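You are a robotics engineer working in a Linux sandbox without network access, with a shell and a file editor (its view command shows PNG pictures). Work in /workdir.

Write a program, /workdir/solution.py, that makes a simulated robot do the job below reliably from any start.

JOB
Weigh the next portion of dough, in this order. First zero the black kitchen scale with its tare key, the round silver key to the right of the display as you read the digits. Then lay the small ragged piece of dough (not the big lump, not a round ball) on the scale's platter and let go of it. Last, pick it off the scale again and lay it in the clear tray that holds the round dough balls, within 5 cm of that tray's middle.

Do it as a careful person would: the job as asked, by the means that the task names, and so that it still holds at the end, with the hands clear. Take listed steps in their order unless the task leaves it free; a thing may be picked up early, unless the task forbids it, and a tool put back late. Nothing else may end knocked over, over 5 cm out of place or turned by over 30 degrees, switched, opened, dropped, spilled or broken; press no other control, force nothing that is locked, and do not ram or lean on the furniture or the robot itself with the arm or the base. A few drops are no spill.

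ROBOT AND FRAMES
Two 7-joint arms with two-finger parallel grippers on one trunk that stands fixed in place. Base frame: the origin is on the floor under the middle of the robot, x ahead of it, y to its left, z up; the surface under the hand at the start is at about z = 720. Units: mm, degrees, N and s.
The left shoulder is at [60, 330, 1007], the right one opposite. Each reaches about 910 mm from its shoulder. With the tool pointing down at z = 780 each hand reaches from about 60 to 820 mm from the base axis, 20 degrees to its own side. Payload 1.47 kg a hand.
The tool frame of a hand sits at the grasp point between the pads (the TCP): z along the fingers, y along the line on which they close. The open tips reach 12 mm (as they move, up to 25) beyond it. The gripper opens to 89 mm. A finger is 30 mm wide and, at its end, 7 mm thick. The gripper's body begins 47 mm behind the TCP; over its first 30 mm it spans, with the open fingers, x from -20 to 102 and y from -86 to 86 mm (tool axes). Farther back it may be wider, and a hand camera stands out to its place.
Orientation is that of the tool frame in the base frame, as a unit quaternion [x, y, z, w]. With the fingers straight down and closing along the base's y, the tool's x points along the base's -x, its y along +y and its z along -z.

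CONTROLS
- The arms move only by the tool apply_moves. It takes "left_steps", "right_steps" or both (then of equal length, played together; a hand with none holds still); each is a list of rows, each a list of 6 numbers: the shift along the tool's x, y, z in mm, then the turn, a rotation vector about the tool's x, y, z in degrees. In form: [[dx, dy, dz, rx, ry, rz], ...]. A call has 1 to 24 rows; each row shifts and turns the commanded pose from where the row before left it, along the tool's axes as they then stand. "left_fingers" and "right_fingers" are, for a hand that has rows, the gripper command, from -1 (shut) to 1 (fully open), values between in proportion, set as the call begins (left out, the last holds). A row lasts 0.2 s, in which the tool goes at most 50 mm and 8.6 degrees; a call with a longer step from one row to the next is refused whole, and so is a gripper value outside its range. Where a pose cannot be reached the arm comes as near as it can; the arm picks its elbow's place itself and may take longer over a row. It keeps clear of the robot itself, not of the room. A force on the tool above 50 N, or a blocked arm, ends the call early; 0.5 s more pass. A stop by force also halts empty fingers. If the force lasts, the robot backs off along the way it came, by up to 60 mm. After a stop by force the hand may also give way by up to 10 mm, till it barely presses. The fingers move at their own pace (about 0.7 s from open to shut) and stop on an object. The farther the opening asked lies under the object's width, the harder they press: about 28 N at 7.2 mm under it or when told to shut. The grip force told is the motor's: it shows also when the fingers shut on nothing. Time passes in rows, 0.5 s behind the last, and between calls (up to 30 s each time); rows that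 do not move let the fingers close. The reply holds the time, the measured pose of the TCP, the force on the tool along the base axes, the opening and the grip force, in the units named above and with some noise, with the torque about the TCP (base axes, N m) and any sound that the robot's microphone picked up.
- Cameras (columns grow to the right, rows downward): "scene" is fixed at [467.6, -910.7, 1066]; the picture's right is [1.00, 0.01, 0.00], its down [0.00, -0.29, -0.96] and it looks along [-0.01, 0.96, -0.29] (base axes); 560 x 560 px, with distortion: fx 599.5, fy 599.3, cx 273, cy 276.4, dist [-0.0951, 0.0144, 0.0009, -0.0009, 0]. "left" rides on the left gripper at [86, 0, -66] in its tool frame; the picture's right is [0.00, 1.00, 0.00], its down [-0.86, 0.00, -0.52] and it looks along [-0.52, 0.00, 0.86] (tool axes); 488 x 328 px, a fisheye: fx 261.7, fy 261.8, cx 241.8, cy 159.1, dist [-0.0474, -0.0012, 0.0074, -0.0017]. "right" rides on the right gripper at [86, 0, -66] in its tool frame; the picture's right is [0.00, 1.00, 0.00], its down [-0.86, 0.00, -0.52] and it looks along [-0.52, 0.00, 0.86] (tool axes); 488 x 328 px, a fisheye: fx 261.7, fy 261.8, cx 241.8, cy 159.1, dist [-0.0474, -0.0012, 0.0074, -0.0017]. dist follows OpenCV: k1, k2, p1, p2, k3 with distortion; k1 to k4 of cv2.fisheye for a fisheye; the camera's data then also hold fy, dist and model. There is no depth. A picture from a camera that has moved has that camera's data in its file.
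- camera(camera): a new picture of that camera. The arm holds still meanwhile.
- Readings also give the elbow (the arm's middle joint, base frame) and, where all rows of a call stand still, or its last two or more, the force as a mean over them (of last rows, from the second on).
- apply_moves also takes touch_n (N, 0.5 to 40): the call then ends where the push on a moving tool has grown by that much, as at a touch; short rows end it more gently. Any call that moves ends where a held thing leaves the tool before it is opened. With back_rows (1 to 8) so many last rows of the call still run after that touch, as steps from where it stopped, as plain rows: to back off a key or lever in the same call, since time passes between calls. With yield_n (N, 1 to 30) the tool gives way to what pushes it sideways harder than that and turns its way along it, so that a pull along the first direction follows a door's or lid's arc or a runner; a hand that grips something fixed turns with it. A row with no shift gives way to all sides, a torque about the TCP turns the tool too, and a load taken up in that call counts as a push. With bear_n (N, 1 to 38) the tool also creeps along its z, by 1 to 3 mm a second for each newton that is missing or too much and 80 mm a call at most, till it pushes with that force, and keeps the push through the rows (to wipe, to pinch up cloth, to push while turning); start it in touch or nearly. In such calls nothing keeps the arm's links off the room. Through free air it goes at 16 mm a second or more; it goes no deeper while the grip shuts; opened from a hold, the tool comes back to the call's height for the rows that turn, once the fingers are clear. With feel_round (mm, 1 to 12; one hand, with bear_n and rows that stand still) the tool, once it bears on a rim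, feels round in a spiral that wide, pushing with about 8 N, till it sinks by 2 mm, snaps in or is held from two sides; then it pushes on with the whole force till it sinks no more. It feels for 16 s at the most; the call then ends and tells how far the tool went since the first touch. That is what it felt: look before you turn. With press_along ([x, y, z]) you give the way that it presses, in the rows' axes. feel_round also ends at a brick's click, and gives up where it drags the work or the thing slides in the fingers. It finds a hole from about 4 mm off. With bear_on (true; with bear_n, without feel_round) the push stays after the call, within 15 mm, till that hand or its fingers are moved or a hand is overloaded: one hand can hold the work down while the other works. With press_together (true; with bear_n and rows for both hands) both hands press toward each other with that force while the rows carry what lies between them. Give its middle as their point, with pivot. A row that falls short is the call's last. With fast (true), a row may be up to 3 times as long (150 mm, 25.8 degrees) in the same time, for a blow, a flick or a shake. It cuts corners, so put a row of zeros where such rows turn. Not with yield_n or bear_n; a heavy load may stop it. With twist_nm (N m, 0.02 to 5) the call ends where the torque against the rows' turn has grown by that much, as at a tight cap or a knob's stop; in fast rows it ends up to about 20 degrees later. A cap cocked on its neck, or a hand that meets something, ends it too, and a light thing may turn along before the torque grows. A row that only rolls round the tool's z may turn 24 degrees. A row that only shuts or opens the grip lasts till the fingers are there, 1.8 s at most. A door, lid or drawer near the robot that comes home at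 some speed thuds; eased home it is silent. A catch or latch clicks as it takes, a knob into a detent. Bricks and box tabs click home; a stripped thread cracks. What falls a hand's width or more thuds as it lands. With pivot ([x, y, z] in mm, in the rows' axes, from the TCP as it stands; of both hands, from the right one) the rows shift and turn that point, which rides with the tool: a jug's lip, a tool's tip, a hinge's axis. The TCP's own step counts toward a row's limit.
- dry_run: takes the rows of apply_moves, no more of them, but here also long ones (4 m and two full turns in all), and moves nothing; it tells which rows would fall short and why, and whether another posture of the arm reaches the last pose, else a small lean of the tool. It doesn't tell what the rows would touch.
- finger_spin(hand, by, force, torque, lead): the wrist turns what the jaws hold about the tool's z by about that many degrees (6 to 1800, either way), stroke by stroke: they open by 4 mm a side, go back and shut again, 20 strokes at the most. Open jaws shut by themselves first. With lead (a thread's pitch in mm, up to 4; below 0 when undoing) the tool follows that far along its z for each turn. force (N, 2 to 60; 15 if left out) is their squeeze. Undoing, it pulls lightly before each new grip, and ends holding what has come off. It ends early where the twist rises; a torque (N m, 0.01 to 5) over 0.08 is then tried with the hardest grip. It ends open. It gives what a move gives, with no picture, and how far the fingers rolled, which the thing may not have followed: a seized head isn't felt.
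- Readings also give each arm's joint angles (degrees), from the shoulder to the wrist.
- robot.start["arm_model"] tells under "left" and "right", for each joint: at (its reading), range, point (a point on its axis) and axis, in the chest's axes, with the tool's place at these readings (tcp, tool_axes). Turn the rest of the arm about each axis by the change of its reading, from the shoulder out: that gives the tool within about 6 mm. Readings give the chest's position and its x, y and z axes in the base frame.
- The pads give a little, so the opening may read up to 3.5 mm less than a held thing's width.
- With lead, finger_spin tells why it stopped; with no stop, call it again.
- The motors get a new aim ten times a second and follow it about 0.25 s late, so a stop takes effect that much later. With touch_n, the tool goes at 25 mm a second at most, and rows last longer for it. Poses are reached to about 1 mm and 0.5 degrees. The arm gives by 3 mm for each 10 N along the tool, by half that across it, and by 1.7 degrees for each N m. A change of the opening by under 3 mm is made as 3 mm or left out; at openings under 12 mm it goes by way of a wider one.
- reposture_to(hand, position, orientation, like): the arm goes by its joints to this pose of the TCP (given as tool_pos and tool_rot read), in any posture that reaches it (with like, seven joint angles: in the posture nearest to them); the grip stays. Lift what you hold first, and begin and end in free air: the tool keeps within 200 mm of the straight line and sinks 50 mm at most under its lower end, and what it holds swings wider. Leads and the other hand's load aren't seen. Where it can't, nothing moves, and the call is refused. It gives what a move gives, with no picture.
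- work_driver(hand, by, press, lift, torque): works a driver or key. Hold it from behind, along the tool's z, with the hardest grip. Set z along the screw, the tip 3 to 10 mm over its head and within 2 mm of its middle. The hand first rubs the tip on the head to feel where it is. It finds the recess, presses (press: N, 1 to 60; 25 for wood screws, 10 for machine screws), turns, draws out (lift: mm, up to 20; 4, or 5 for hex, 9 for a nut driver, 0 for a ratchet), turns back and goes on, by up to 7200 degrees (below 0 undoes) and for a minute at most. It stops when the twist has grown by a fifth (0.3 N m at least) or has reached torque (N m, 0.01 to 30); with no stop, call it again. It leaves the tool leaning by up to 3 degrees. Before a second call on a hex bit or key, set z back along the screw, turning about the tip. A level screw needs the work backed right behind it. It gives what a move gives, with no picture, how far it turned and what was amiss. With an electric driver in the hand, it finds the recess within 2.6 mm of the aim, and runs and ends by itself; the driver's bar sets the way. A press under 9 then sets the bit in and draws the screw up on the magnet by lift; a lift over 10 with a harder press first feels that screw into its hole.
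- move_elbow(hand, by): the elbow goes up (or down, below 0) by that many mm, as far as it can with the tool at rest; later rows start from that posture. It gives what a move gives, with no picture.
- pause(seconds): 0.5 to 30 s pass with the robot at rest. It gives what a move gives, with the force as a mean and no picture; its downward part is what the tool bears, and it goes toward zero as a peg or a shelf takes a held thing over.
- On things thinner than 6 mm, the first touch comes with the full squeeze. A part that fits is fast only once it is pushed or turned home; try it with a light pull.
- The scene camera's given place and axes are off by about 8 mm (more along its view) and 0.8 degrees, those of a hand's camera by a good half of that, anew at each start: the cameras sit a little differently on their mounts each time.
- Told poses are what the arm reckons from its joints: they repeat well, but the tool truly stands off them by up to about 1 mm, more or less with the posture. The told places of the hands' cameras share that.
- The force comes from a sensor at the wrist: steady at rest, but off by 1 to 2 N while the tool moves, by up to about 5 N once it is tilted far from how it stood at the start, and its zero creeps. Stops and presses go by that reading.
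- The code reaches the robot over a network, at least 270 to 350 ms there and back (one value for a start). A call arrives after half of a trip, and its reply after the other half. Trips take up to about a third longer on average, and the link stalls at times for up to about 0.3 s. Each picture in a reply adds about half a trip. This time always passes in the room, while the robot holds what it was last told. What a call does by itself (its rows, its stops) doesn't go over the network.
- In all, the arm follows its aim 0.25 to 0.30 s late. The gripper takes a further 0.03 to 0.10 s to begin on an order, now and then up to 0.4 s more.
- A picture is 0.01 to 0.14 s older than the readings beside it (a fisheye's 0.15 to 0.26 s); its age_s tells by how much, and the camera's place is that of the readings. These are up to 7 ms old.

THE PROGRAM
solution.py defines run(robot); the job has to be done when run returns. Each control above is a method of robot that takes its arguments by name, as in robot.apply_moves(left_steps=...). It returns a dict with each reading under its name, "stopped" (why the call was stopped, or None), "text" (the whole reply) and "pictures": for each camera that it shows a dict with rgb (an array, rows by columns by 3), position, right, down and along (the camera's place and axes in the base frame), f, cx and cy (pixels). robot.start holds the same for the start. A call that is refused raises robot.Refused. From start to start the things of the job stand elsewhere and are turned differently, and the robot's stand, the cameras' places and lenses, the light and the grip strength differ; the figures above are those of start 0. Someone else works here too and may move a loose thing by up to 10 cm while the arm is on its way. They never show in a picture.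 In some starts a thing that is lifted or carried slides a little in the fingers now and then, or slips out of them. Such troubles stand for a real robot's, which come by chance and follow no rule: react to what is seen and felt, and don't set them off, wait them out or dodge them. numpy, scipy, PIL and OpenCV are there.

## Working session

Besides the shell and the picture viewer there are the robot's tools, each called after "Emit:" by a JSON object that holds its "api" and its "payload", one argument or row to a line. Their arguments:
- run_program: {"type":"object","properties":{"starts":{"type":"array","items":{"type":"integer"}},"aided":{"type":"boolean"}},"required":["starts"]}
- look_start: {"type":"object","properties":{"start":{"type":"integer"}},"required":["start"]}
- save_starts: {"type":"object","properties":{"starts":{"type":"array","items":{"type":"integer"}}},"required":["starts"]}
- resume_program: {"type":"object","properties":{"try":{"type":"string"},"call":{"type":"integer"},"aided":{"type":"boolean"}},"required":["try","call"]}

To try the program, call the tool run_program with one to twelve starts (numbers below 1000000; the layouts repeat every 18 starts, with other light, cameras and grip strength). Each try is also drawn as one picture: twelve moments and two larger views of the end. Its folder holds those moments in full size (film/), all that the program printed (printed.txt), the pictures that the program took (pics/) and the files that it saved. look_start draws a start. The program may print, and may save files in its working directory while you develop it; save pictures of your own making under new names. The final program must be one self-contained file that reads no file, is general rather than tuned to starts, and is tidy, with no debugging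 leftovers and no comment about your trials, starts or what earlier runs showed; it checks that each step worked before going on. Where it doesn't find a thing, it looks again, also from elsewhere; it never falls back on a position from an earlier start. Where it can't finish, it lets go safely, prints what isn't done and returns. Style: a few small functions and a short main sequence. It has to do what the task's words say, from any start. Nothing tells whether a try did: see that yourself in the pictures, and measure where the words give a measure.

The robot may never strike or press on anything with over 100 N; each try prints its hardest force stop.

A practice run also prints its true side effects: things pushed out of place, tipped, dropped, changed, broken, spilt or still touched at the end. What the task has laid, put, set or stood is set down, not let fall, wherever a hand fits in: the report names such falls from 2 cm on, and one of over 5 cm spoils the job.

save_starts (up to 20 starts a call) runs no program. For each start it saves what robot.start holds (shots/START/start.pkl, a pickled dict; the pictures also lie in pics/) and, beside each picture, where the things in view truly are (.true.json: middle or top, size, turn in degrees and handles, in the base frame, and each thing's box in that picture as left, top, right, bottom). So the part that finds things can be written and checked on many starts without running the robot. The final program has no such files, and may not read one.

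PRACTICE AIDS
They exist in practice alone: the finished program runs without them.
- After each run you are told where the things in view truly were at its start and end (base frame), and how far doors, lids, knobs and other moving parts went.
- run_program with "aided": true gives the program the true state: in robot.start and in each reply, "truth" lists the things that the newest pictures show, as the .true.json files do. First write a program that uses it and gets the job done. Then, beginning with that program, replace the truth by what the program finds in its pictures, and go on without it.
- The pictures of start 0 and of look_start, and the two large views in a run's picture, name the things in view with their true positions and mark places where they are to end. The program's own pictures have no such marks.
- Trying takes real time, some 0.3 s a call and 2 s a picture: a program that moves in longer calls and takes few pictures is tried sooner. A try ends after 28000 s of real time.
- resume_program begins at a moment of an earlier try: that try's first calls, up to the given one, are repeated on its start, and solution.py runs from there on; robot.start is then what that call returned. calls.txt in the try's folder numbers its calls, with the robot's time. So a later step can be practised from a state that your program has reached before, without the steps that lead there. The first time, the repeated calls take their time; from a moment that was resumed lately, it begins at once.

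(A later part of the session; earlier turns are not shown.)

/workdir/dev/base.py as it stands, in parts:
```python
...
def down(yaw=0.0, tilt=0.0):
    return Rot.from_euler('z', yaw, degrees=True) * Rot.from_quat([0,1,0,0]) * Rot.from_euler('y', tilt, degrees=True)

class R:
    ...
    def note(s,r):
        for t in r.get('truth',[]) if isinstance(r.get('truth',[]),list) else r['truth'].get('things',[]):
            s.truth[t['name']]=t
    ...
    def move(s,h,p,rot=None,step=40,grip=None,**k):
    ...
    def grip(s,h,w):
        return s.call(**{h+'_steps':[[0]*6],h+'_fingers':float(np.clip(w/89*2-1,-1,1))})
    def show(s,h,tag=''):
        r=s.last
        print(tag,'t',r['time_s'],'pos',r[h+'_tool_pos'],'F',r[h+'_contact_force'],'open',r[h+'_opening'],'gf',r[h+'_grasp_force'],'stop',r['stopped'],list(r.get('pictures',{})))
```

Emit:
{"api": "resume_program", "payload": {
  "try": "runs/003_start7",
  "call": 24,
  "aided": true
}}

```text
start 7: the program ran to its end; ended at 86 s after 36 calls; force stops 0; side effects: none; picture: runs/005_start7/film.png
truly, at the start (base frame, mm): tare key middle [377.0, 53.0, 741.0], slid to -0.0 (shut 0.0, open 2.0); torn dough piece middle [449.0, 272.0, 727.0]; scale platter top [480.0, 100.0, 748.0], turned -90.0 degrees; free part of the ball tray top [638.0, -216.0, 723.0], turned 73.0 degrees; ball tray middle [671.0, -227.0, 728.0], turned 73.0 degrees; power key middle [377.0, 147.0, 741.0], slid to -0.0 (shut 0.0, open 2.0); kitchen scale middle [450.0, 100.0, 734.0], turned -90.0 degrees; dough ball middle [789.0, -262.0, 735.0]; dough ball middle [797.0, -234.0, 735.0]; dough ball middle [781.0, -291.0, 735.0]; dough ball middle [805.0, -204.0, 735.0]; dough ball middle [773.0, -319.0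, 735.0]; dough ball middle [812.0, -175.0, 735.0]; dough ball middle [764.0, -348.0, 735.0]; dough ball middle [819.0, -146.0, 735.0]; dough lump middle [746.0, 355.0, 746.0]
truly, at the end (base frame, mm): tare key middle [377.0, 53.0, 741.0], slid to -0.0 (shut 0.0, open 2.0); torn dough piece middle [446.0, 275.0, 733.0]; scale platter top [480.0, 100.0, 748.0], turned -90.0 degrees; free part of the ball tray top [638.0, -216.0, 723.0], turned 73.0 degrees; kitchen scale middle [450.0, 100.0, 734.0], turned -90.0 degrees; power key middle [377.0, 147.0, 741.0], slid to -0.0 (shut 0.0, open 2.0); ball tray middle [671.0, -227.0, 728.0], turned 73.0 degrees; dough ball middle [789.0, -262.0, 735.0]; dough ball middle [797.0, -234.0, 735.0]; dough ball middle [781.0, -291.0, 735.0]; dough ball middle [805.0, -204.0, 735.0]; dough ball middle [773.0, -319.0, 735.0]; dough ball middle [812.0, -175.0, 735.0]; dough ball middle [764.0, -348.0, 735.0]; dough ball middle [819.0, -146.0, 735.0]; dough ball middle [755.0, -377.0, 735.0]
truly, parts that move: tare key slides from 0 (shut) to 2 (open) mm: -0 at the start, -0 to -0 on the way, -0 at the end; power key slides from 0 (shut) to 2 (open) mm: -0 at the start, -0 to -0 on the way, -0 at the end
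stop None []
     [[433.0, 287.0, 728.0], [456.0, 249.0, 727.0], [462.0, 251.0, 727.0], [445.0, 295.0, 728.0]] 740.0
grip 18 t 54.5 pos [448.1, 271.8, 746.4] F [0.3, -0.3, 0.1] open 18.8 gf 0.8 stop None []
   after t 56.3 pos [448.1, 271.8, 746.4] F [0.3, -0.3, 0.1] open 18.8 gf 0.8 stop None []
     [[433.0, 287.0, 728.0], [456.0, 248.0, 727.0], [463.0, 250.0, 727.0], [445.0, 295.0, 728.0]] 740.0
grip 15 t 57.6 pos [448.1, 271.8, 746.5] F [0.5, -0.2, 0.3] open 15.2 gf 1.5 stop None []
   after t 59.5 pos [448.1, 271.8, 746.5] F [0.4, -0.3, 0.3] open 15.2 gf 0.7 stop None []
     [[434.0, 288.0, 728.0], [456.0, 247.0, 727.0], [463.0, 250.0, 727.0], [446.0, 296.0, 729.0]] 741.0
grip 12 t 60.8 pos [448.2, 271.8, 746.6] F [0.3, -0.2, 0.5] open 13.2 gf 2.7 stop None []
   after t 62.6 pos [448.1, 271.8, 746.6] F [0.3, -0.3, 0.4] open 12.8 gf 1.6 stop None []
     [[436.0, 292.0, 733.0], [456.0, 246.0, 727.0], [463.0, 249.0, 728.0], [446.0, 297.0, 729.0]] 743.0
grip 9 t 63.9 pos [448.4, 271.8, 747.1] F [0.4, -0.2, 1.0] open 10.0 gf 4.4 stop None []
   after t 65.7 pos [448.4, 271.8, 747.1] F [0.4, -0.3, 0.9] open 9.5 gf 3.8 stop None []
     [[436.0, 293.0, 734.0], [457.0, 245.0, 727.0], [464.0, 248.0, 728.0], [446.0, 298.0, 729.0]] 745.0
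grip 6 t 67.0 pos [448.4, 271.8, 747.5] F [0.2, -0.3, 1.5] open 6.8 gf 9.6 stop None []
   after t 68.8 pos [448.5, 271.7, 747.2] F [0.1, 0.2, 2.2] open 6.5 gf 8.6 stop None []
     [[436.0, 294.0, 735.0], [457.0, 243.0, 727.0], [464.0, 247.0, 728.0], [446.0, 299.0, 729.0]] 748.0
lift t 72.0 pos [448.8, 272.1, 789.8] F [0.5, -0.4, -0.7] open 6.0 gf 0.0 stop stopped in row 5 (left hand): the held thing left the tool; the commanded pose is now the measured one []
{'name': 'torn dough piece', 'centre': [446.0, 275.0, 733.0], 'corners': [[438.0, 243.0, 726.0], [444.0, 242.0, 729.0], [457.0, 302.0, 733.0], [446.0, 303.0, 737.0]], 'top_z': 753.0}
over t 74.7 pos [479.6, 99.1, 788.8] F [0.4, 0.5, 0.4] open 6.0 gf 0.0 stop None []
down t 78.3 pos [480.4, 101.1, 772.3] F [0.2, -0.3, 0.1] open 6.0 gf 0.1 stop stopped in row 11 (left hand): the force on the tool changed by as much as was asked; the commanded pose now lies on the row's line, as far along as the tool got []
rel t 79.7 pos [480.3, 101.0, 772.4] F [0.1, -0.2, 0.1] open 55.2 gf 0.1 stop None []
{'name': 'torn dough piece', 'centre': [446.0, 275.0, 733.0], 'corners': [[438.0, 243.0, 726.0], [444.0, 242.0, 728.0], [457.0, 302.0, 733.0], [446.0, 304.0, 737.0]], 'top_z': 753.0}
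```

```bash
cd /workdir; head -14 runs/005_start7/printed.txt | cut -c1-200; cat > dev/mont.py <<'E'
import sys,cv2,numpy as np
out=sys.argv[1]; cols=int(sys.argv[2]); fs=sys.argv[3:]
ims=[cv2.imread(f) for f in fs]
H=max(i.shape[0] for i in ims); W=max(i.shape[1] for i in ims)
ims=[cv2.copyMakeBorder(i,0,H-i.shape[0],0,W-i.shape[1],0) for i in ims]
for i,f in zip(ims,fs): cv2.putText(i,'/'.join(f.split('/')[-3:]),(60,14),0,.45,(0,255,255),1)
while len(ims)%cols: ims.append(ims[0]*0)
cv2.imwrite(out,np.vstack([np.hstack(ims[k:k+cols]) for k in range(0,len(ims),cols)]))
E
python3 dev/mont.py /tmp/m.png 3 runs/003_start7/pics/00{2,4,7}_left.png $(ls runs/005_start7/pics/*_left.png | tail -8)
```

```text
at piece t 40.0 pos [448.2, 272.1, 746.3] F [-0.2, -0.5, 0.1] open 55.2 gf 0.0 stop None []
grip 32 t 41.8 pos [448.1, 271.8, 746.3] F [0.4, -0.1, -0.1] open 32.0 gf 0.1 stop None []
   after t 43.7 pos [448.1, 271.8, 746.3] F [0.5, -0.3, -0.1] open 32.0 gf 0.0 stop None []
     [[432.0, 287.0, 728.0], [449.0, 254.0, 726.0], [463.0, 252.0, 726.0], [446.0, 294.0, 726.0]] 738.0
grip 28 t 45.0 pos [448.1, 271.8, 746.3] F [0.3, -0.2, -0.1] open 28.0 gf 0.1 stop None []
   after t 46.8 pos [448.1, 271.8, 746.3] F [0.3, -0.2, -0.3] open 28.0 gf 0.1 stop None []
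     [[432.0, 287.0, 727.0], [449.0, 254.0, 726.0], [463.0, 252.0, 726.0], [445.0, 294.0, 726.0]] 738.0
grip 24 t 48.1 pos [448.1, 271.8, 746.3] F [0.3, -0.3, -0.1] open 24.5 gf 0.6 stop None []
   after t 50.0 pos [448.1, 271.8, 746.3] F [0.6, -0.5, -0.2] open 24.0 gf 0.1 stop None []
     [[432.0, 287.0, 728.0], [448.0, 253.0, 726.0], [463.0, 252.0, 726.0], [445.0, 294.0, 726.0]] 738.0
grip 21 t 51.5 pos [448.1, 271.8, 746.4] F [0.5, -0.5, 0.3] open 18.8 gf 1.3 stop None []
   after t 53.3 pos [448.1, 271.8, 746.4] F [0.4, -0.4, 0.1] open 18.8 gf 1.3 stop None []
     [[433.0, 287.0, 728.0], [456.0, 249.0, 727.0], [462.0, 251.0, 727.0], [445.0, 295.0, 728.0]] 740.0
grip 18 t 54.5 pos [448.1, 271.8, 746.4] F [0.3, -0.3, 0.1] open 18.8 gf 0.8 stop None []
```

View /tmp/m.png

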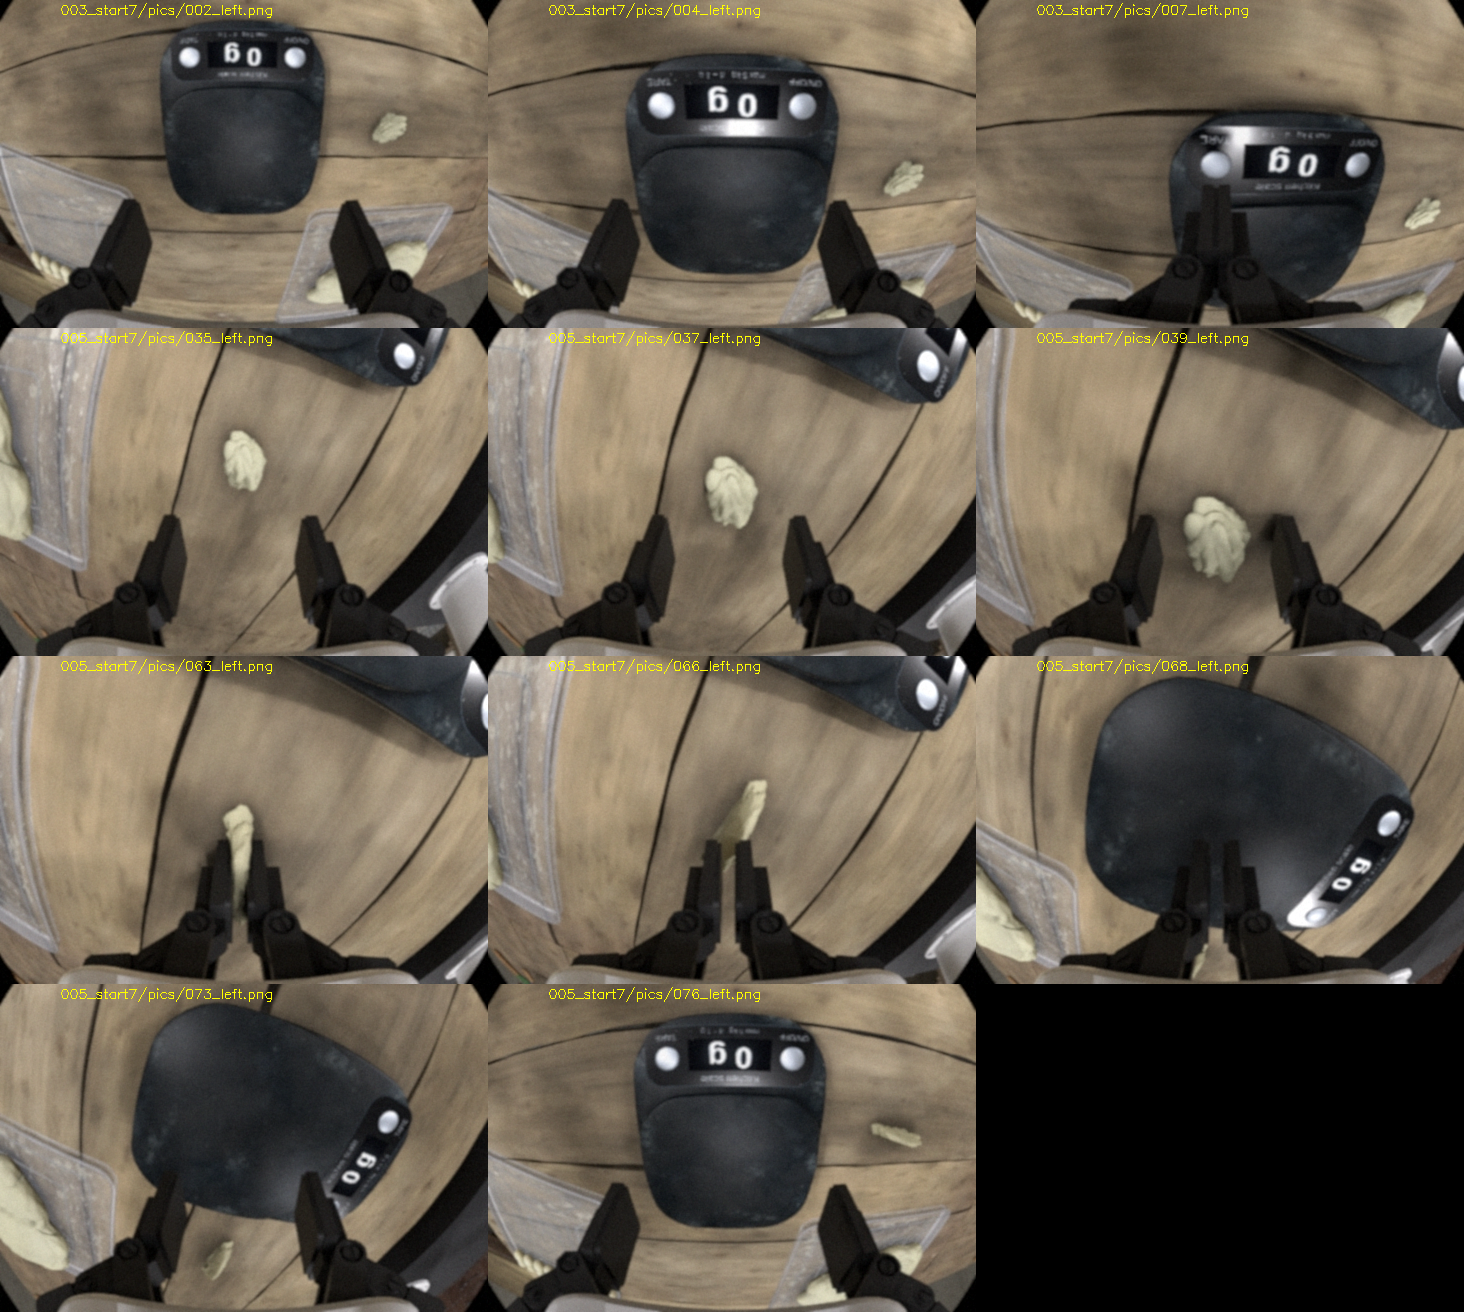

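```bash
cd /workdir; cat dev/base.py > solution.py; cat >> solution.py <<'E'

def run(robot):
    b=R(robot); h='left'
    b.last=robot.pause(seconds=.5)
    P=lambda: b.truth['torn dough piece']
    for w in (23,20,17,14):
        pc=np.array(P()['centre'])
        b.move(h,[pc[0],pc[1],800],down(110),grip=50)
        b.move(h,[pc[0],pc[1],747],down(110),step=10); robot.camera(camera=h)
        b.grip(h,w); b.show(h,f'== grip {w}')
        b.move(h,[pc[0],pc[1],765],step=10); b.show(h,'lift')
        for i in range(7):
            b.last=robot.pause(seconds=2); b.note(b.last); print('    ',b.last['time_s'],b.last[h+'_grasp_force'],P()['centre'],P()['top_z'],b.last['stopped'])
        robot.camera(camera=h)
        b.move(h,[pc[0],pc[1],747],step=3,touch_n=2); b.show(h,'down')
        b.grip(h,50); b.move(h,[pc[0],pc[1],800]); print(P())
E
```

```text
(no output)
```

Emit:
{"api": "resume_program", "payload": {
  "try": "runs/003_start7",
  "call": 24,
  "aided": true
}}

```text
start 7: the program ran to its end; ended at 162 s after 65 calls; force stops 0; side effects: none; picture: runs/006_start7/film.png
truly, at the start (base frame, mm): tare key middle [377.0, 53.0, 741.0], slid to -0.0 (shut 0.0, open 2.0); torn dough piece middle [449.0, 272.0, 727.0]; scale platter top [480.0, 100.0, 748.0], turned -90.0 degrees; free part of the ball tray top [638.0, -216.0, 723.0], turned 73.0 degrees; ball tray middle [671.0, -227.0, 728.0], turned 73.0 degrees; power key middle [377.0, 147.0, 741.0], slid to -0.0 (shut 0.0, open 2.0); kitchen scale middle [450.0, 100.0, 734.0], turned -90.0 degrees; dough ball middle [789.0, -262.0, 735.0]; dough ball middle [797.0, -234.0, 735.0]; dough ball middle [781.0, -291.0, 735.0]; dough ball middle [805.0, -204.0, 735.0];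 dough ball middle [773.0, -319.0, 735.0]; dough ball middle [812.0, -175.0, 735.0]; dough ball middle [764.0, -348.0, 735.0]; dough ball middle [819.0, -146.0, 735.0]; dough lump middle [746.0, 355.0, 746.0]
truly, at the end (base frame, mm): tare key middle [377.0, 53.0, 741.0], slid to -0.0 (shut 0.0, open 2.0); torn dough piece middle [450.0, 272.0, 730.0]; scale platter top [480.0, 100.0, 748.0], turned -90.0 degrees; free part of the ball tray top [638.0, -216.0, 723.0], turned 73.0 degrees; power key middle [377.0, 147.0, 741.0], slid to -0.0 (shut 0.0, open 2.0); kitchen scale middle [450.0, 100.0, 734.0], turned -90.0 degrees; ball tray middle [671.0, -227.0, 728.0], turned 73.0 degrees; dough lump middle [746.0, 355.0, 746.0]; dough tray middle [753.0, 324.0, 728.0], turned 88.0 degrees; dough ball middle [789.0, -262.0, 735.0]; dough ball middle [797.0, -234.0, 735.0]; dough ball middle [781.0, -291.0, 735.0]; dough ball middle [805.0, -204.0, 735.0]; dough ball middle [773.0, -319.0, 735.0]; dough ball middle [812.0, -175.0, 735.0]; dough ball middle [764.0, -348.0, 735.0]
truly, parts that move: tare key slides from 0 (shut) to 2 (open) mm: -0 at the start, -0 to -0 on the way, -0 at the end; power key slides from 0 (shut) to 2 (open) mm: -0 at the start, -0 to -0 on the way, -0 at the end
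re': [449.0, 273.0, 728.0], 'corners': [[433.0, 287.0, 728.0], [449.0, 254.0, 727.0], [463.0, 252.0, 726.0], [446.0, 295.0, 727.0]], 'top_z': 739.0}
== grip 20 t 70.9 pos [448.3, 273.7, 746.5] F [0.3, 0.2, 0.1] open 20.0 gf 0.7 stop None []
lift t 72.2 pos [449.5, 272.6, 765.6] F [0.0, 0.1, 0.0] open 20.0 gf 0.2 stop None []
     75.0 0.2 [450.0, 272.0, 747.0] 758.0 None
     77.9 0.1 [450.0, 272.0, 747.0] 758.0 None
     80.7 0.2 [450.0, 272.0, 747.0] 758.0 None
     83.6 0.6 [450.0, 272.0, 747.0] 758.0 None
     86.4 0.3 [450.0, 272.0, 747.0] 758.0 None
     89.3 0.1 [450.0, 272.0, 747.0] 758.0 None
     92.1 0.6 [450.0, 272.0, 747.0] 758.0 None
down t 95.0 pos [449.3, 273.4, 747.0] F [0.5, 0.0, 0.0] open 20.0 gf 0.3 stop None []
{'name': 'torn dough piece', 'centre': [450.0, 272.0, 728.0], 'corners': [[434.0, 287.0, 729.0], [450.0, 253.0, 727.0], [464.0, 251.0, 727.0], [447.0, 295.0, 728.0]], 'top_z': 740.0}
== grip 17 t 103.1 pos [449.7, 271.8, 746.5] F [0.3, 0.6, 0.4] open 17.2 gf 1.1 stop None []
lift t 104.3 pos [450.3, 272.1, 765.8] F [0.2, -0.1, -0.3] open 17.2 gf 0.6 stop None []
     107.2 0.0 [451.0, 272.0, 748.0] 760.0 None
     110.0 0.9 [451.0, 272.0, 748.0] 760.0 None
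     112.8 0.2 [451.0, 272.0, 748.0] 760.0 None
     115.7 1.0 [451.0, 272.0, 748.0] 760.0 None
     118.5 0.7 [451.0, 272.0, 748.0] 760.0 None
     121.4 0.2 [451.0, 272.0, 748.0] 760.0 None
     124.3 0.4 [451.0, 272.0, 748.0] 760.0 None
down t 127.0 pos [450.2, 272.1, 746.3] F [0.3, 0.1, 0.8] open 17.2 gf 0.7 stop None []
{'name': 'torn dough piece', 'centre': [450.0, 272.0, 729.0], 'corners': [[435.0, 289.0, 729.0], [453.0, 250.0, 724.0], [463.0, 250.0, 727.0], [448.0, 296.0, 729.0]], 'top_z': 741.0}
== grip 14 t 134.9 pos [449.5, 272.6, 747.3] F [0.2, 0.1, 0.3] open 14.8 gf 1.8 stop None []
lift t 136.7 pos [450.2, 272.5, 764.7] F [0.2, 0.3, -0.2] open 14.0 gf 1.7 stop None []
     139.6 0.7 [451.0, 272.0, 747.0] 760.0 None
     142.4 0.4 [451.0, 272.0, 747.0] 760.0 None
     145.3 1.4 [451.0, 272.0, 747.0] 760.0 None
     148.2 0.7 [451.0, 272.0, 747.0] 760.0 None
     151.1 1.0 [451.0, 272.0, 747.0] 760.0 None
     153.9 1.3 [451.0, 272.0, 747.0] 760.0 None
     156.8 1.0 [451.0, 272.0, 747.0] 760.0 None
down t 159.5 pos [449.8, 271.6, 747.3] F [0.3, 0.1, 1.0] open 14.0 gf 1.4 stop None []
{'name': 'torn dough piece', 'centre': [450.0, 272.0, 730.0], 'corners': [[436.0, 288.0, 730.0], [457.0, 246.0, 727.0], [464.0, 248.0, 727.0], [448.0, 296.0, 731.0]], 'top_z': 743.0}
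```

```bash
cd /workdir; cat runs/006*/printed.txt | cut -c1-200
```

```text
== grip 23 t 39.1 pos [449.0, 272.3, 747.0] F [0.2, 0.2, 0.0] open 22.8 gf 0.3 stop None []
lift t 40.5 pos [449.3, 271.7, 764.9] F [0.1, -0.1, -0.5] open 22.8 gf 0.5 stop None []
     43.3 0.3 [450.0, 272.0, 745.0] 756.0 None
     46.1 0.2 [450.0, 272.0, 745.0] 756.0 None
     49.0 0.1 [450.0, 272.0, 745.0] 756.0 None
     51.8 0.5 [450.0, 272.0, 745.0] 756.0 None
     54.7 0.5 [450.0, 272.0, 745.0] 756.0 None
     57.5 0.0 [450.0, 272.0, 745.0] 756.0 None
     60.4 0.3 [450.0, 272.0, 745.0] 756.0 None
down t 63.0 pos [448.7, 272.5, 747.1] F [0.3, -0.4, 0.3] open 22.8 gf 0.1 stop None []
{'name': 'torn dough piece', 'centre': [449.0, 273.0, 728.0], 'corners': [[433.0, 287.0, 728.0], [449.0, 254.0, 727.0], [463.0, 252.0, 726.0], [446.0, 295.0, 727.0]], 'top_z': 739.0}
== grip 20 t 70.9 pos [448.3, 273.7, 746.5] F [0.3, 0.2, 0.1] open 20.0 gf 0.7 stop None []
lift t 72.2 pos [449.5, 272.6, 765.6] F [0.0, 0.1, 0.0] open 20.0 gf 0.2 stop None []
     75.0 0.2 [450.0, 272.0, 747.0] 758.0 None
     77.9 0.1 [450.0, 272.0, 747.0] 758.0 None
     80.7 0.2 [450.0, 272.0, 747.0] 758.0 None
     83.6 0.6 [450.0, 272.0, 747.0] 758.0 None
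     86.4 0.3 [450.0, 272.0, 747.0] 758.0 None
     89.3 0.1 [450.0, 272.0, 747.0] 758.0 None
     92.1 0.6 [450.0, 272.0, 747.0] 758.0 None
down t 95.0 pos [449.3, 273.4, 747.0] F [0.5, 0.0, 0.0] open 20.0 gf 0.3 stop None []
{'name': 'torn dough piece', 'centre': [450.0, 272.0, 728.0], 'corners': [[434.0, 287.0, 729.0], [450.0, 253.0, 727.0], [464.0, 251.0, 727.0], [447.0, 295.0, 728.0]], 'top_z': 740.0}
== grip 17 t 103.1 pos [449.7, 271.8, 746.5] F [0.3, 0.6, 0.4] open 17.2 gf 1.1 stop None []
lift t 104.3 pos [450.3, 272.1, 765.8] F [0.2, -0.1, -0.3] open 17.2 gf 0.6 stop None []
     107.2 0.0 [451.0, 272.0, 748.0] 760.0 None
     110.0 0.9 [451.0, 272.0, 748.0] 760.0 None
     112.8 0.2 [451.0, 272.0, 748.0] 760.0 None
     115.7 1.0 [451.0, 272.0, 748.0] 760.0 None
     118.5 0.7 [451.0, 272.0, 748.0] 760.0 None
     121.4 0.2 [451.0, 272.0, 748.0] 760.0 None
     124.3 0.4 [451.0, 272.0, 748.0] 760.0 None
down t 127.0 pos [450.2, 272.1, 746.3] F [0.3, 0.1, 0.8] open 17.2 gf 0.7 stop None []
{'name': 'torn dough piece', 'centre': [450.0, 272.0, 729.0], 'corners': [[435.0, 289.0, 729.0], [453.0, 250.0, 724.0], [463.0, 250.0, 727.0], [448.0, 296.0, 729.0]], 'top_z': 741.0}
== grip 14 t 134.9 pos [449.5, 272.6, 747.3] F [0.2, 0.1, 0.3] open 14.8 gf 1.8 stop None []
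lift t 136.7 pos [450.2, 272.5, 764.7] F [0.2, 0.3, -0.2] open 14.0 gf 1.7 stop None []
     139.6 0.7 [451.0, 272.0, 747.0] 760.0 None
     142.4 0.4 [451.0, 272.0, 747.0] 760.0 None
     145.3 1.4 [451.0, 272.0, 747.0] 760.0 None
     148.2 0.7 [451.0, 272.0, 747.0] 760.0 None
     151.1 1.0 [451.0, 272.0, 747.0] 760.0 None
     153.9 1.3 [451.0, 272.0, 747.0] 760.0 None
     156.8 1.0 [451.0, 272.0, 747.0] 760.0 None
down t 159.5 pos [449.8, 271.6, 747.3] F [0.3, 0.1, 1.0] open 14.0 gf 1.4 stop None []
{'name': 'torn dough piece', 'centre': [450.0, 272.0, 730.0], 'corners': [[436.0, 288.0, 730.0], [457.0, 246.0, 727.0], [464.0, 248.0, 727.0], [448.0, 296.0, 731.0]], 'top_z': 743.0}
```

```bash
cd /workdir; cat > dev/aided.py <<'E'
import numpy as np, pickle, cv2
from scipy.spatial.transform import Rotation as Rot

TABLE_Z = 720.0
SHOULDER = {'left': np.array([60.0, 330.0]), 'right': np.array([60.0, -330.0])}
TRUTH = {}; DATA = []; 

def note(r):
    for t in r.get('truth', []):
        n = t['name']
        if n in ('dough ball',): continue
        c = t.get('centre', t.get('top'))
        if n in TRUTH and n in ('kitchen scale','ball tray','dough tray','dough lump'):
            o = TRUTH[n].get('centre')
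            if np.hypot(c[0]-o[0], c[1]-o[1]) > 3: print('MOVED', n, o, c, r.get('time_s'))
        TRUTH[n] = t

def heading(deg):
    return np.array([np.cos(np.radians(deg)), np.sin(np.radians(deg))])
def bearing(v):
    return float(np.degrees(np.arctan2(v[1], v[0])))
def pointing_down(yaw):
    return Rot.from_euler('z', yaw, degrees=True) * Rot.from_quat([0, 1, 0, 0])
def tip_length(opening):
    return float(np.interp(opening, [0, 20, 35, 55, 70, 89], [24.7, 25.5, 25.0, 22.3, 19.0, 12.7]))

class Hand:
    def __init__(self, robot, side):
        self.robot, self.side, self.reply = robot, side, robot.start
        self.wrist_sign = np.sign(robot.start['arm_model'][side]['axis'][6][2])
    def read(self, name): return self.reply[f'{self.side}_{name}']
    @property
    def pos(self): return np.array(self.read('tool_pos'))
    @property
    def rot(self): return Rot.from_quat(self.read('tool_rot'))
    @property
    def yaw(self): return bearing(-self.rot.apply([1, 0, 0]))
    def rows(self, points, turn, step, spin):
        rows, pos, rot = [], self.pos, self.rot
        for point in points:
            count = int(max(1, np.ceil(np.linalg.norm(point - pos) / step), np.ceil(abs(turn) / spin)))
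            for i in range(1, count + 1):
                new = pointing_down(self.yaw + (turn * i / count if point is points[0] else total))
                rows.append([*rot.inv().apply((point - pos) / count), *(rot.inv() * new).as_rotvec(degrees=True)])
                rot = new
            if point is points[0]: total = turn
            pos, turn = point, 0
        return np.array(rows).tolist()
    def send(self, rows, opening=None, **options):
        if opening is not None:
            options[f'{self.side}_fingers'] = float(np.clip(opening / 44.5 - 1, -1, 1))
        self.reply = self.robot.apply_moves(**{f'{self.side}_steps': rows}, **options)
        note(self.reply)
        r=self.reply
        extra=[l for l in r['text'].split('\n') if 'reach' in l or 'heard' in l or 'stopped' in l]
        print(f"  {r['time_s']} {self.side} {self.read('tool_pos')} yaw {self.yaw:.0f} F {self.read('contact_force')[2]} o {self.read('opening')} gf {self.read('grasp_force')} j {[round(a) for a in self.read('joint angles')]} ez {self.read('elbow')[2]} piece {TRUTH.get('torn dough piece',{}).get('centre')}", *[e[:90] for e in extra])
    def go(self, xy, z, turn=0.0, step=40.0, **options):
        rows = self.rows([np.array([*xy, z])], turn, step, 8.0)
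        for i in range(0, len(rows), 24):
            self.send(rows[i:i + 24], **options)
            if self.reply['stopped']: break
    def grip(self, opening): self.send([[0.0] * 6], opening)
    def wrist_after(self, xy, turn):
        swing = bearing(xy - SHOULDER[self.side]) - bearing(self.pos[:2] - SHOULDER[self.side])
        return self.read('joint angles')[6] + self.wrist_sign * (turn - swing)
    def best_turn(self, turns, points):
        def cost(turn):
            return abs(turn) + 10 * max(0, max(abs(self.wrist_after(p[:2], turn)) for p in points) - 150)
        ranked = sorted(turns, key=cost)
        for turn in ranked[:4]:
            t = self.robot.dry_run(**{f'{self.side}_steps': self.rows(points, turn, 2000, 90)})['text']
            if 'fall short' not in t: return turn
            print('   dry', turn, t[:150])
        return ranked[0]
    def look_at(self, xy, z):
        back = (z + 66 - TABLE_Z) * 0.45 - 86
        turn = self.best_turn(range(-180, 181, 20), [np.array([*xy, z])])
        self.go(xy - back * heading(self.yaw + turn), z, turn)
    def snap(self, tag, cam=None):
        r = self.robot.camera(camera=cam or self.side); note(r)
        p = dict(r['pictures'][cam or self.side]); p['png'] = cv2.imencode('.png', p.pop('rgb'))[1]
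        DATA.append(dict(tag=tag, side=cam or self.side, pic=p, pos=self.pos, quat=self.read('tool_rot'), opening=self.read('opening'), truth=dict(TRUTH), seen=r['truth']))

def piece():
    t = TRUTH['torn dough piece']; c = np.array(t['corners'])[:, :2]
    u, s, v = np.linalg.svd(c - c.mean(0))
    return np.array(t['centre'], float), bearing(v[0])
def T(n): return np.array(TRUTH[n].get('centre', TRUTH[n].get('top')), float)

def transfer(hand, other, goal, goal_z, w):
    for attempt in range(4):
        p, ang = piece(); base = 748 if p[2] > 748 else 723 if np.linalg.norm(p[:2]-T('ball tray')[:2])<150 else 720
        hand.look_at(p[:2], 880); hand.snap('piece_mid')
        p, ang = piece()
        t0 = (ang - hand.yaw + 90) % 180 - 90
        turn = hand.best_turn([t0 + 180 * k for k in range(-2, 3)], [np.array([*p[:2], base + 80]), np.array([*p[:2], base + 27]), np.array([*T(goal)[:2], 790])])
        hand.go(p[:2], base + 80, turn, opening=52); hand.snap('piece_near')
        if np.linalg.norm(piece()[0] - p) > 8: print('PIECE MOVED', p, piece()); continue
        hand.go(p[:2], base + 50); hand.go(p[:2], base + 27, step=4, touch_n=3); hand.snap('around')
        if np.linalg.norm(piece()[0] - p) > 8: print('PIECE MOVED late', p, piece()); hand.go(p[:2], 850); continue
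        hand.grip(w); hand.snap('closed')
        hand.go(p[:2], 790, step=10); hand.snap('lifted')
        if not hand.reply['stopped']:
            hand.go(T(goal)[:2], 790, step=20); hand.snap('carried'); other.snap('watch'); hand.snap('scene_carried','scene')
        if np.linalg.norm(piece()[0] - hand.pos) > 35 or hand.reply['stopped']:
            print('SLIPPED', piece(), hand.pos); hand.go(hand.pos[:2], 850, opening=89); w -= 2; continue
        hand.go(hand.pos[:2], goal_z + 20, step=3, touch_n=2)
        hand.grip(50); hand.go(hand.pos[:2], goal_z + 80, step=15); hand.snap('laid'); hand.go(hand.pos[:2], 880, opening=89)
        return

def run(robot):
    note(robot.start)
    L, R = Hand(robot, 'left'), Hand(robot, 'right')
    try:
        L.look_at(np.array([520, 220]), 1040); L.snap('survey')
        R.look_at(np.array([650, -230]), 1060); R.snap('survey'); R.snap('scene', 'scene')
        L.look_at((T('tare key') + T('power key'))[:2] / 4 + T('kitchen scale')[:2] / 2, 890); L.snap('scale_mid')
        for i in range(3):
            k = T('tare key')
            L.go(k[:2], 815, L.best_turn(range(-180, 181, 20), [np.array([*k[:2], 815]), np.array([*k[:2], 760])]), opening=0); L.snap('key_near')
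            if np.linalg.norm(T('tare key') - k) < 4: break
        L.go(k[:2], 775); L.go(k[:2], 760, step=1.5, touch_n=6)
        L.go(k[:2], 815); L.snap('key_after'); L.go(k[:2], 880, opening=89)
        transfer(L, R, 'scale platter', 748, 20)
        L.look_at(T('scale platter')[:2], 900); L.snap('on_scale')
        L.look_at(np.array([500, 380]), 1000); L.snap('parked')
        R.look_at(T('ball tray')[:2], 1060); R.snap('tray')
        transfer(R, L, 'ball tray', 723, 17)
        R.look_at(T('ball tray')[:2], 1060); R.snap('tray_end')
        print('END', piece(), T('ball tray'))
    finally:
        pickle.dump(DATA, open('data.pkl', 'wb'))
E
cp dev/aided.py solution.py
```

```text
(no output)
```

Emit:
{"api": "run_program", "payload": {
  "starts": [0,6],
  "aided": true
}}

```text
start 0: the program ran to its end; ended at 88 s after 74 calls; force stops 0; side effects: none; picture: runs/007_start0/film.png
truly, at the start (base frame, mm): tare key middle [377.0, 103.0, 741.0], slid to -0.0 (shut 0.0, open 2.0); torn dough piece middle [449.0, 322.0, 727.0]; scale platter top [481.0, 150.0, 748.0], turned -90.0 degrees; free part of the ball tray top [520.0, -226.0, 723.0], turned 79.0 degrees; ball tray middle [554.0, -233.0, 728.0], turned 79.0 degrees; dough lump middle [746.0, 405.0, 746.0]; power key middle [377.0, 197.0, 741.0], slid to -0.0 (shut 0.0, open 2.0); dough ball middle [689.0, -168.0, 735.0]; dough ball middle [693.0, -138.0, 735.0]; dough ball middle [685.0, -198.0, 735.0]; kitchen scale middle [451.0, 150.0, 734.0], turned -90.0 degrees; dough tray middle [753.0, 374.0, 728.0], turned 88.0 degrees; dough ball middle [680.0, -228.0, 735.0]; dough ball middle [675.0, -257.0, 735.0]; dough ball middle [722.0, -176.0, 735.0]; dough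 ball middle [728.0, -147.0, 735.0]
truly, at the end (base frame, mm): tare key middle [377.0, 103.0, 741.0], slid to -0.0 (shut 0.0, open 2.0); torn dough piece middle [556.0, -233.0, 732.0]; scale platter top [480.0, 150.0, 748.0], turned -90.0 degrees; free part of the ball tray top [520.0, -226.0, 723.0], turned 79.0 degrees; ball tray middle [554.0, -233.0, 728.0], turned 79.0 degrees; power key middle [377.0, 197.0, 741.0], slid to -0.0 (shut 0.0, open 2.0); dough ball middle [689.0, -168.0, 735.0]; dough ball middle [685.0, -198.0, 735.0]; dough ball middle [693.0, -138.0, 735.0]; dough ball middle [680.0, -228.0, 735.0]; dough lump middle [746.0, 405.0, 746.0]; dough ball middle [675.0, -257.0, 735.0]; dough ball middle [670.0, -286.0, 735.0]; dough ball middle [722.0, -176.0, 735.0]; dough ball middle [717.0, -206.0, 734.0]; dough ball middle [728.0, -147.0, 735.0]
truly, parts that move: tare key slides from 0 (shut) to 2 (open) mm: -0 at the start, -0 to 0.4 on the way, -0 at the end; power key slides from 0 (shut) to 2 (open) mm: -0 at the start, -0 to -0 on the way, -0 at the end
 1150.0 piece [479.0, 150.0, 756.0]
  44.0 left [479.5, 150.1, 828.2] yaw -63 F -0.2 o 49.9 gf 0.0 j [-16, 51, 64, 96, 130, -65, -1] ez 1171.9 piece [479.0, 150.0, 756.0]
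  45.8 left [480.2, 150.5, 879.8] yaw -63 F 0.1 o 88.8 gf 0.1 j [-17, 49, 67, 92, 133, -72, -4] ez 1184.7 piece [479.0, 150.0, 756.0]
  47.3 left [468.0, 171.1, 899.9] yaw -63 F 0.3 o 88.8 gf 0.1 j [-23, 44, 70, 97, 136, -71, -6] ez 1204.2 piece [479.0, 150.0, 756.0]
  51.5 left [469.3, 442.3, 1001.2] yaw -63 F 0.2 o 88.8 gf 0.0 j [-63, 43, 82, 89, 138, -85, -43] ez 1217.9 piece [479.0, 150.0, 756.0]
  54.1 right [462.9, -200.0, 1060.5] yaw -20 F 0.5 o 88.8 gf 0.0 j [4, -12, 13, 114, 2, 77, -144] ez 1304.0 piece [479.0, 150.0, 756.0]
  58.0 right [464.3, 155.6, 878.9] yaw -20 F 0.7 o 88.8 gf 0.0 j [33, 39, 25, 80, -17, 65, -100] ez 1204.9 piece [479.0, 150.0, 756.0]
  60.9 right [478.1, 149.0, 827.6] yaw -59 F 0.4 o 52.0 gf 0.1 j [37, 42, 17, 82, -13, 58, -65] ez 1191.0 piece [479.0, 150.0, 756.0]
  62.7 right [478.9, 150.9, 797.8] yaw -59 F 0.3 o 52.0 gf 0.1 j [37, 44, 16, 83, -14, 54, -64] ez 1180.8 piece [479.0, 150.0, 756.0]
  64.8 right [479.1, 149.6, 774.6] yaw -59 F 0.5 o 52.0 gf 0.0 j [37, 47, 16, 83, -15, 52, -64] ez 1171.8 piece [479.0, 150.0, 756.0]
  66.8 right [479.1, 149.7, 775.0] yaw -59 F 0.5 o 17.3 gf 1.5 j [37, 46, 16, 83, -15, 52, -64] ez 1172.0 piece [479.0, 150.0, 756.0]
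  68.7 right [478.6, 149.5, 789.5] yaw -59 F 0.1 o 17.3 gf 0.9 j [37, 45, 16, 83, -14, 54, -64] ez 1177.2 piece [479.0, 149.0, 771.0]
  74.1 right [556.0, -232.9, 790.8] yaw -59 F 0.3 o 17.3 gf 0.6 j [0, 22, 11, 120, -7, 38, -105] ez 1259.0 piece [557.0, -233.0, 772.0]
  79.8 right [556.1, -232.8, 749.0] yaw -59 F 0.9 o 17.3 gf 0.9 j [1, 28, 10, 120, -9, 32, -103] ez 1243.0 piece [557.0, -233.0, 732.0] stopped in row 16 (right hand): the force on the tool changed by as much as was asked; the
  81.2 right [556.1, -232.8, 749.0] yaw -59 F 0.1 o 49.9 gf 0.0 j [1, 28, 10, 120, -9, 32, -103] ez 1243.0 piece [556.0, -233.0, 732.0]
  83.0 right [555.8, -233.3, 803.0] yaw -59 F 0.1 o 49.9 gf 0.1 j [-1, 21, 12, 120, -6, 40, -105] ez 1262.9 piece [556.0, -233.0, 732.0]
  85.0 right [555.5, -232.3, 880.2] yaw -59 F 0.4 o 88.8 gf 0.1 j [-2, 12, 14, 117, -4, 51, -107] ez 1282.0 piece [556.0, -233.0, 732.0]
  87.6 right [504.6, -150.2, 1060.3] yaw -59 F -0.2 o 88.8 gf 0.0 j [4, 0, 18, 102, 0, 78, -99] ez 1300.1 piece [556.0, -233.0, 732.0]
END (array([ 556., -233.,  732.]), -56.890071945164664) [ 554. -233.  728.]

start 6: the program ran to its end; ended at 92 s after 74 calls; force stops 0; side effects: none; picture: runs/007_start6/film.png
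truly, at the start (base frame, mm): tare key middle [377.0, 103.0, 741.0], slid to -0.0 (shut 0.0, open 2.0); torn dough piece middle [449.0, 322.0, 727.0]; scale platter top [481.0, 150.0, 748.0], turned -90.0 degrees; free part of the ball tray top [602.0, -150.0, 723.0], turned -87.0 degrees; dough ball middle [440.0, -100.0, 735.0]; dough ball middle [438.0, -70.0, 735.0]; dough ball middle [442.0, -130.0, 735.0]; dough ball middle [409.0, -100.0, 735.0]; dough ball middle [408.0, -71.0, 735.0]; dough ball middle [436.0, -40.0, 735.0]; dough ball middle [411.0, -130.0, 735.0]; dough ball middle [444.0, -160.0, 735.0]; dough ball middle [406.0, -41.0, 735.0]; dough ball middle [413.0, -160.0, 735.0]; dough ball middle [446.0, -189.0, 735.0]; dough ball middle [415.0, -190.0, 734.0]
truly, at the end (base frame, mm): tare key middle [377.0, 103.0, 741.0], slid to -0.0 (shut 0.0, open 2.0); torn dough piece middle [567.0, -153.0, 732.0]; scale platter top [481.0, 150.0, 748.0], turned -90.0 degrees; free part of the ball tray top [602.0, -150.0, 723.0], turned -87.0 degrees; dough ball middle [438.0, -70.0, 735.0]; dough ball middle [440.0, -100.0, 735.0]; dough ball middle [436.0, -40.0, 735.0]; dough ball middle [442.0, -130.0, 735.0]; dough ball middle [408.0, -71.0, 735.0]; dough ball middle [409.0, -100.0, 735.0]; dough ball middle [406.0, -41.0, 735.0]; dough ball middle [444.0, -160.0, 735.0]; dough ball middle [411.0, -130.0, 735.0]; ball tray middle [567.0, -152.0, 728.0], turned -87.0 degrees; dough ball middle [413.0, -160.0, 735.0]; dough ball middle [446.0, -189.0, 735.0]
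truly, parts that move: tare key slides from 0 (shut) to 2 (open) mm: -0 at the start, -0 to 0.6 on the way, -0 at the end; power key slides from 0 (shut) to 2 (open) mm: -0 at the start, -0 to -0 on the way, -0 at the end
1, -13, 32, 149] ez 1269.0 piece [481.0, 148.0, 756.0]
  45.2 left [480.3, 149.2, 828.3] yaw -63 F -0.1 o 50.2 gf 0.0 j [0, 11, 23, 130, -6, 40, 144] ez 1285.9 piece [481.0, 148.0, 756.0]
  47.1 left [480.7, 149.9, 879.2] yaw -63 F -0.3 o 88.9 gf 0.0 j [0, 5, 24, 127, -2, 48, 142] ez 1295.0 piece [481.0, 148.0, 756.0]
  48.7 left [470.0, 172.3, 900.0] yaw -63 F -0.4 o 88.9 gf 0.2 j [-1, -1, 22, 130, 0, 51, 137] ez 1301.1 piece [481.0, 148.0, 756.0]
  53.1 left [469.5, 440.6, 1000.1] yaw -63 F 0.1 o 88.9 gf 0.1 j [-16, -10, 1, 122, 0, 68, 101] ez 1305.1 piece [481.0, 148.0, 756.0]
  55.8 right [475.9, -119.2, 1059.6] yaw -20 F -0.4 o 88.9 gf 0.1 j [24, -3, 3, 105, 0, 78, -133] ez 1301.9 piece [481.0, 148.0, 756.0]
  60.5 right [466.3, 154.5, 882.3] yaw -20 F 0.1 o 88.9 gf 0.1 j [41, 37, 12, 80, -8, 64, -106] ez 1211.1 piece [481.0, 148.0, 756.0]
  64.4 right [480.6, 148.0, 826.9] yaw -61 F 0.0 o 52.1 gf 0.0 j [47, 40, 2, 83, -2, 57, -70] ez 1195.9 piece [481.0, 148.0, 756.0]
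  66.3 right [480.5, 147.0, 796.9] yaw -61 F -0.4 o 52.1 gf 0.1 j [47, 43, 3, 83, -2, 54, -70] ez 1184.1 piece [481.0, 148.0, 756.0]
  68.5 right [481.5, 148.9, 776.4] yaw -61 F 0.0 o 52.1 gf 0.1 j [47, 46, 3, 83, -2, 52, -70] ez 1175.1 piece [481.0, 148.0, 756.0]
  70.7 right [481.4, 148.9, 776.5] yaw -61 F 0.0 o 17.1 gf 1.3 j [47, 46, 2, 82, -3, 52, -69] ez 1173.9 piece [481.0, 148.0, 756.0]
  72.6 right [480.7, 148.0, 790.0] yaw -61 F -0.3 o 17.1 gf 0.7 j [47, 44, 3, 84, -2, 52, -69] ez 1183.1 piece [481.0, 147.0, 769.0]
  77.4 right [565.8, -152.9, 788.3] yaw -61 F -0.5 o 17.1 gf 0.7 j [20, 27, -1, 113, 1, 41, -101] ez 1244.9 piece [566.0, -154.0, 768.0]
  83.3 right [566.7, -152.3, 750.9] yaw -61 F 0.2 o 17.1 gf 0.5 j [20, 31, -1, 113, 1, 35, -101] ez 1229.9 piece [567.0, -153.0, 732.0] stopped in row 16 (right hand): the force on the tool changed by as much as was asked; the
  84.9 right [566.7, -152.2, 751.0] yaw -61 F -0.5 o 50.2 gf 0.0 j [20, 31, -1, 113, 1, 35, -101] ez 1229.8 piece [567.0, -153.0, 732.0]
  86.7 right [567.1, -152.3, 803.1] yaw -61 F -0.3 o 50.2 gf 0.0 j [20, 25, 0, 112, 0, 43, -100] ez 1249.2 piece [567.0, -153.0, 732.0]
  88.7 right [566.4, -152.9, 879.4] yaw -61 F -0.4 o 88.9 gf 0.0 j [19, 18, 0, 109, 0, 54, -100] ez 1269.1 piece [567.0, -153.0, 732.0]
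  91.3 right [519.2, -67.3, 1059.2] yaw -61 F -0.5 o 88.9 gf 0.1 j [25, 10, 5, 90, -1, 80, -89] ez 1287.0 piece [567.0, -153.0, 732.0]
END (array([ 567., -153.,  732.]), -56.387583455124) [ 567. -152.  728.]
```

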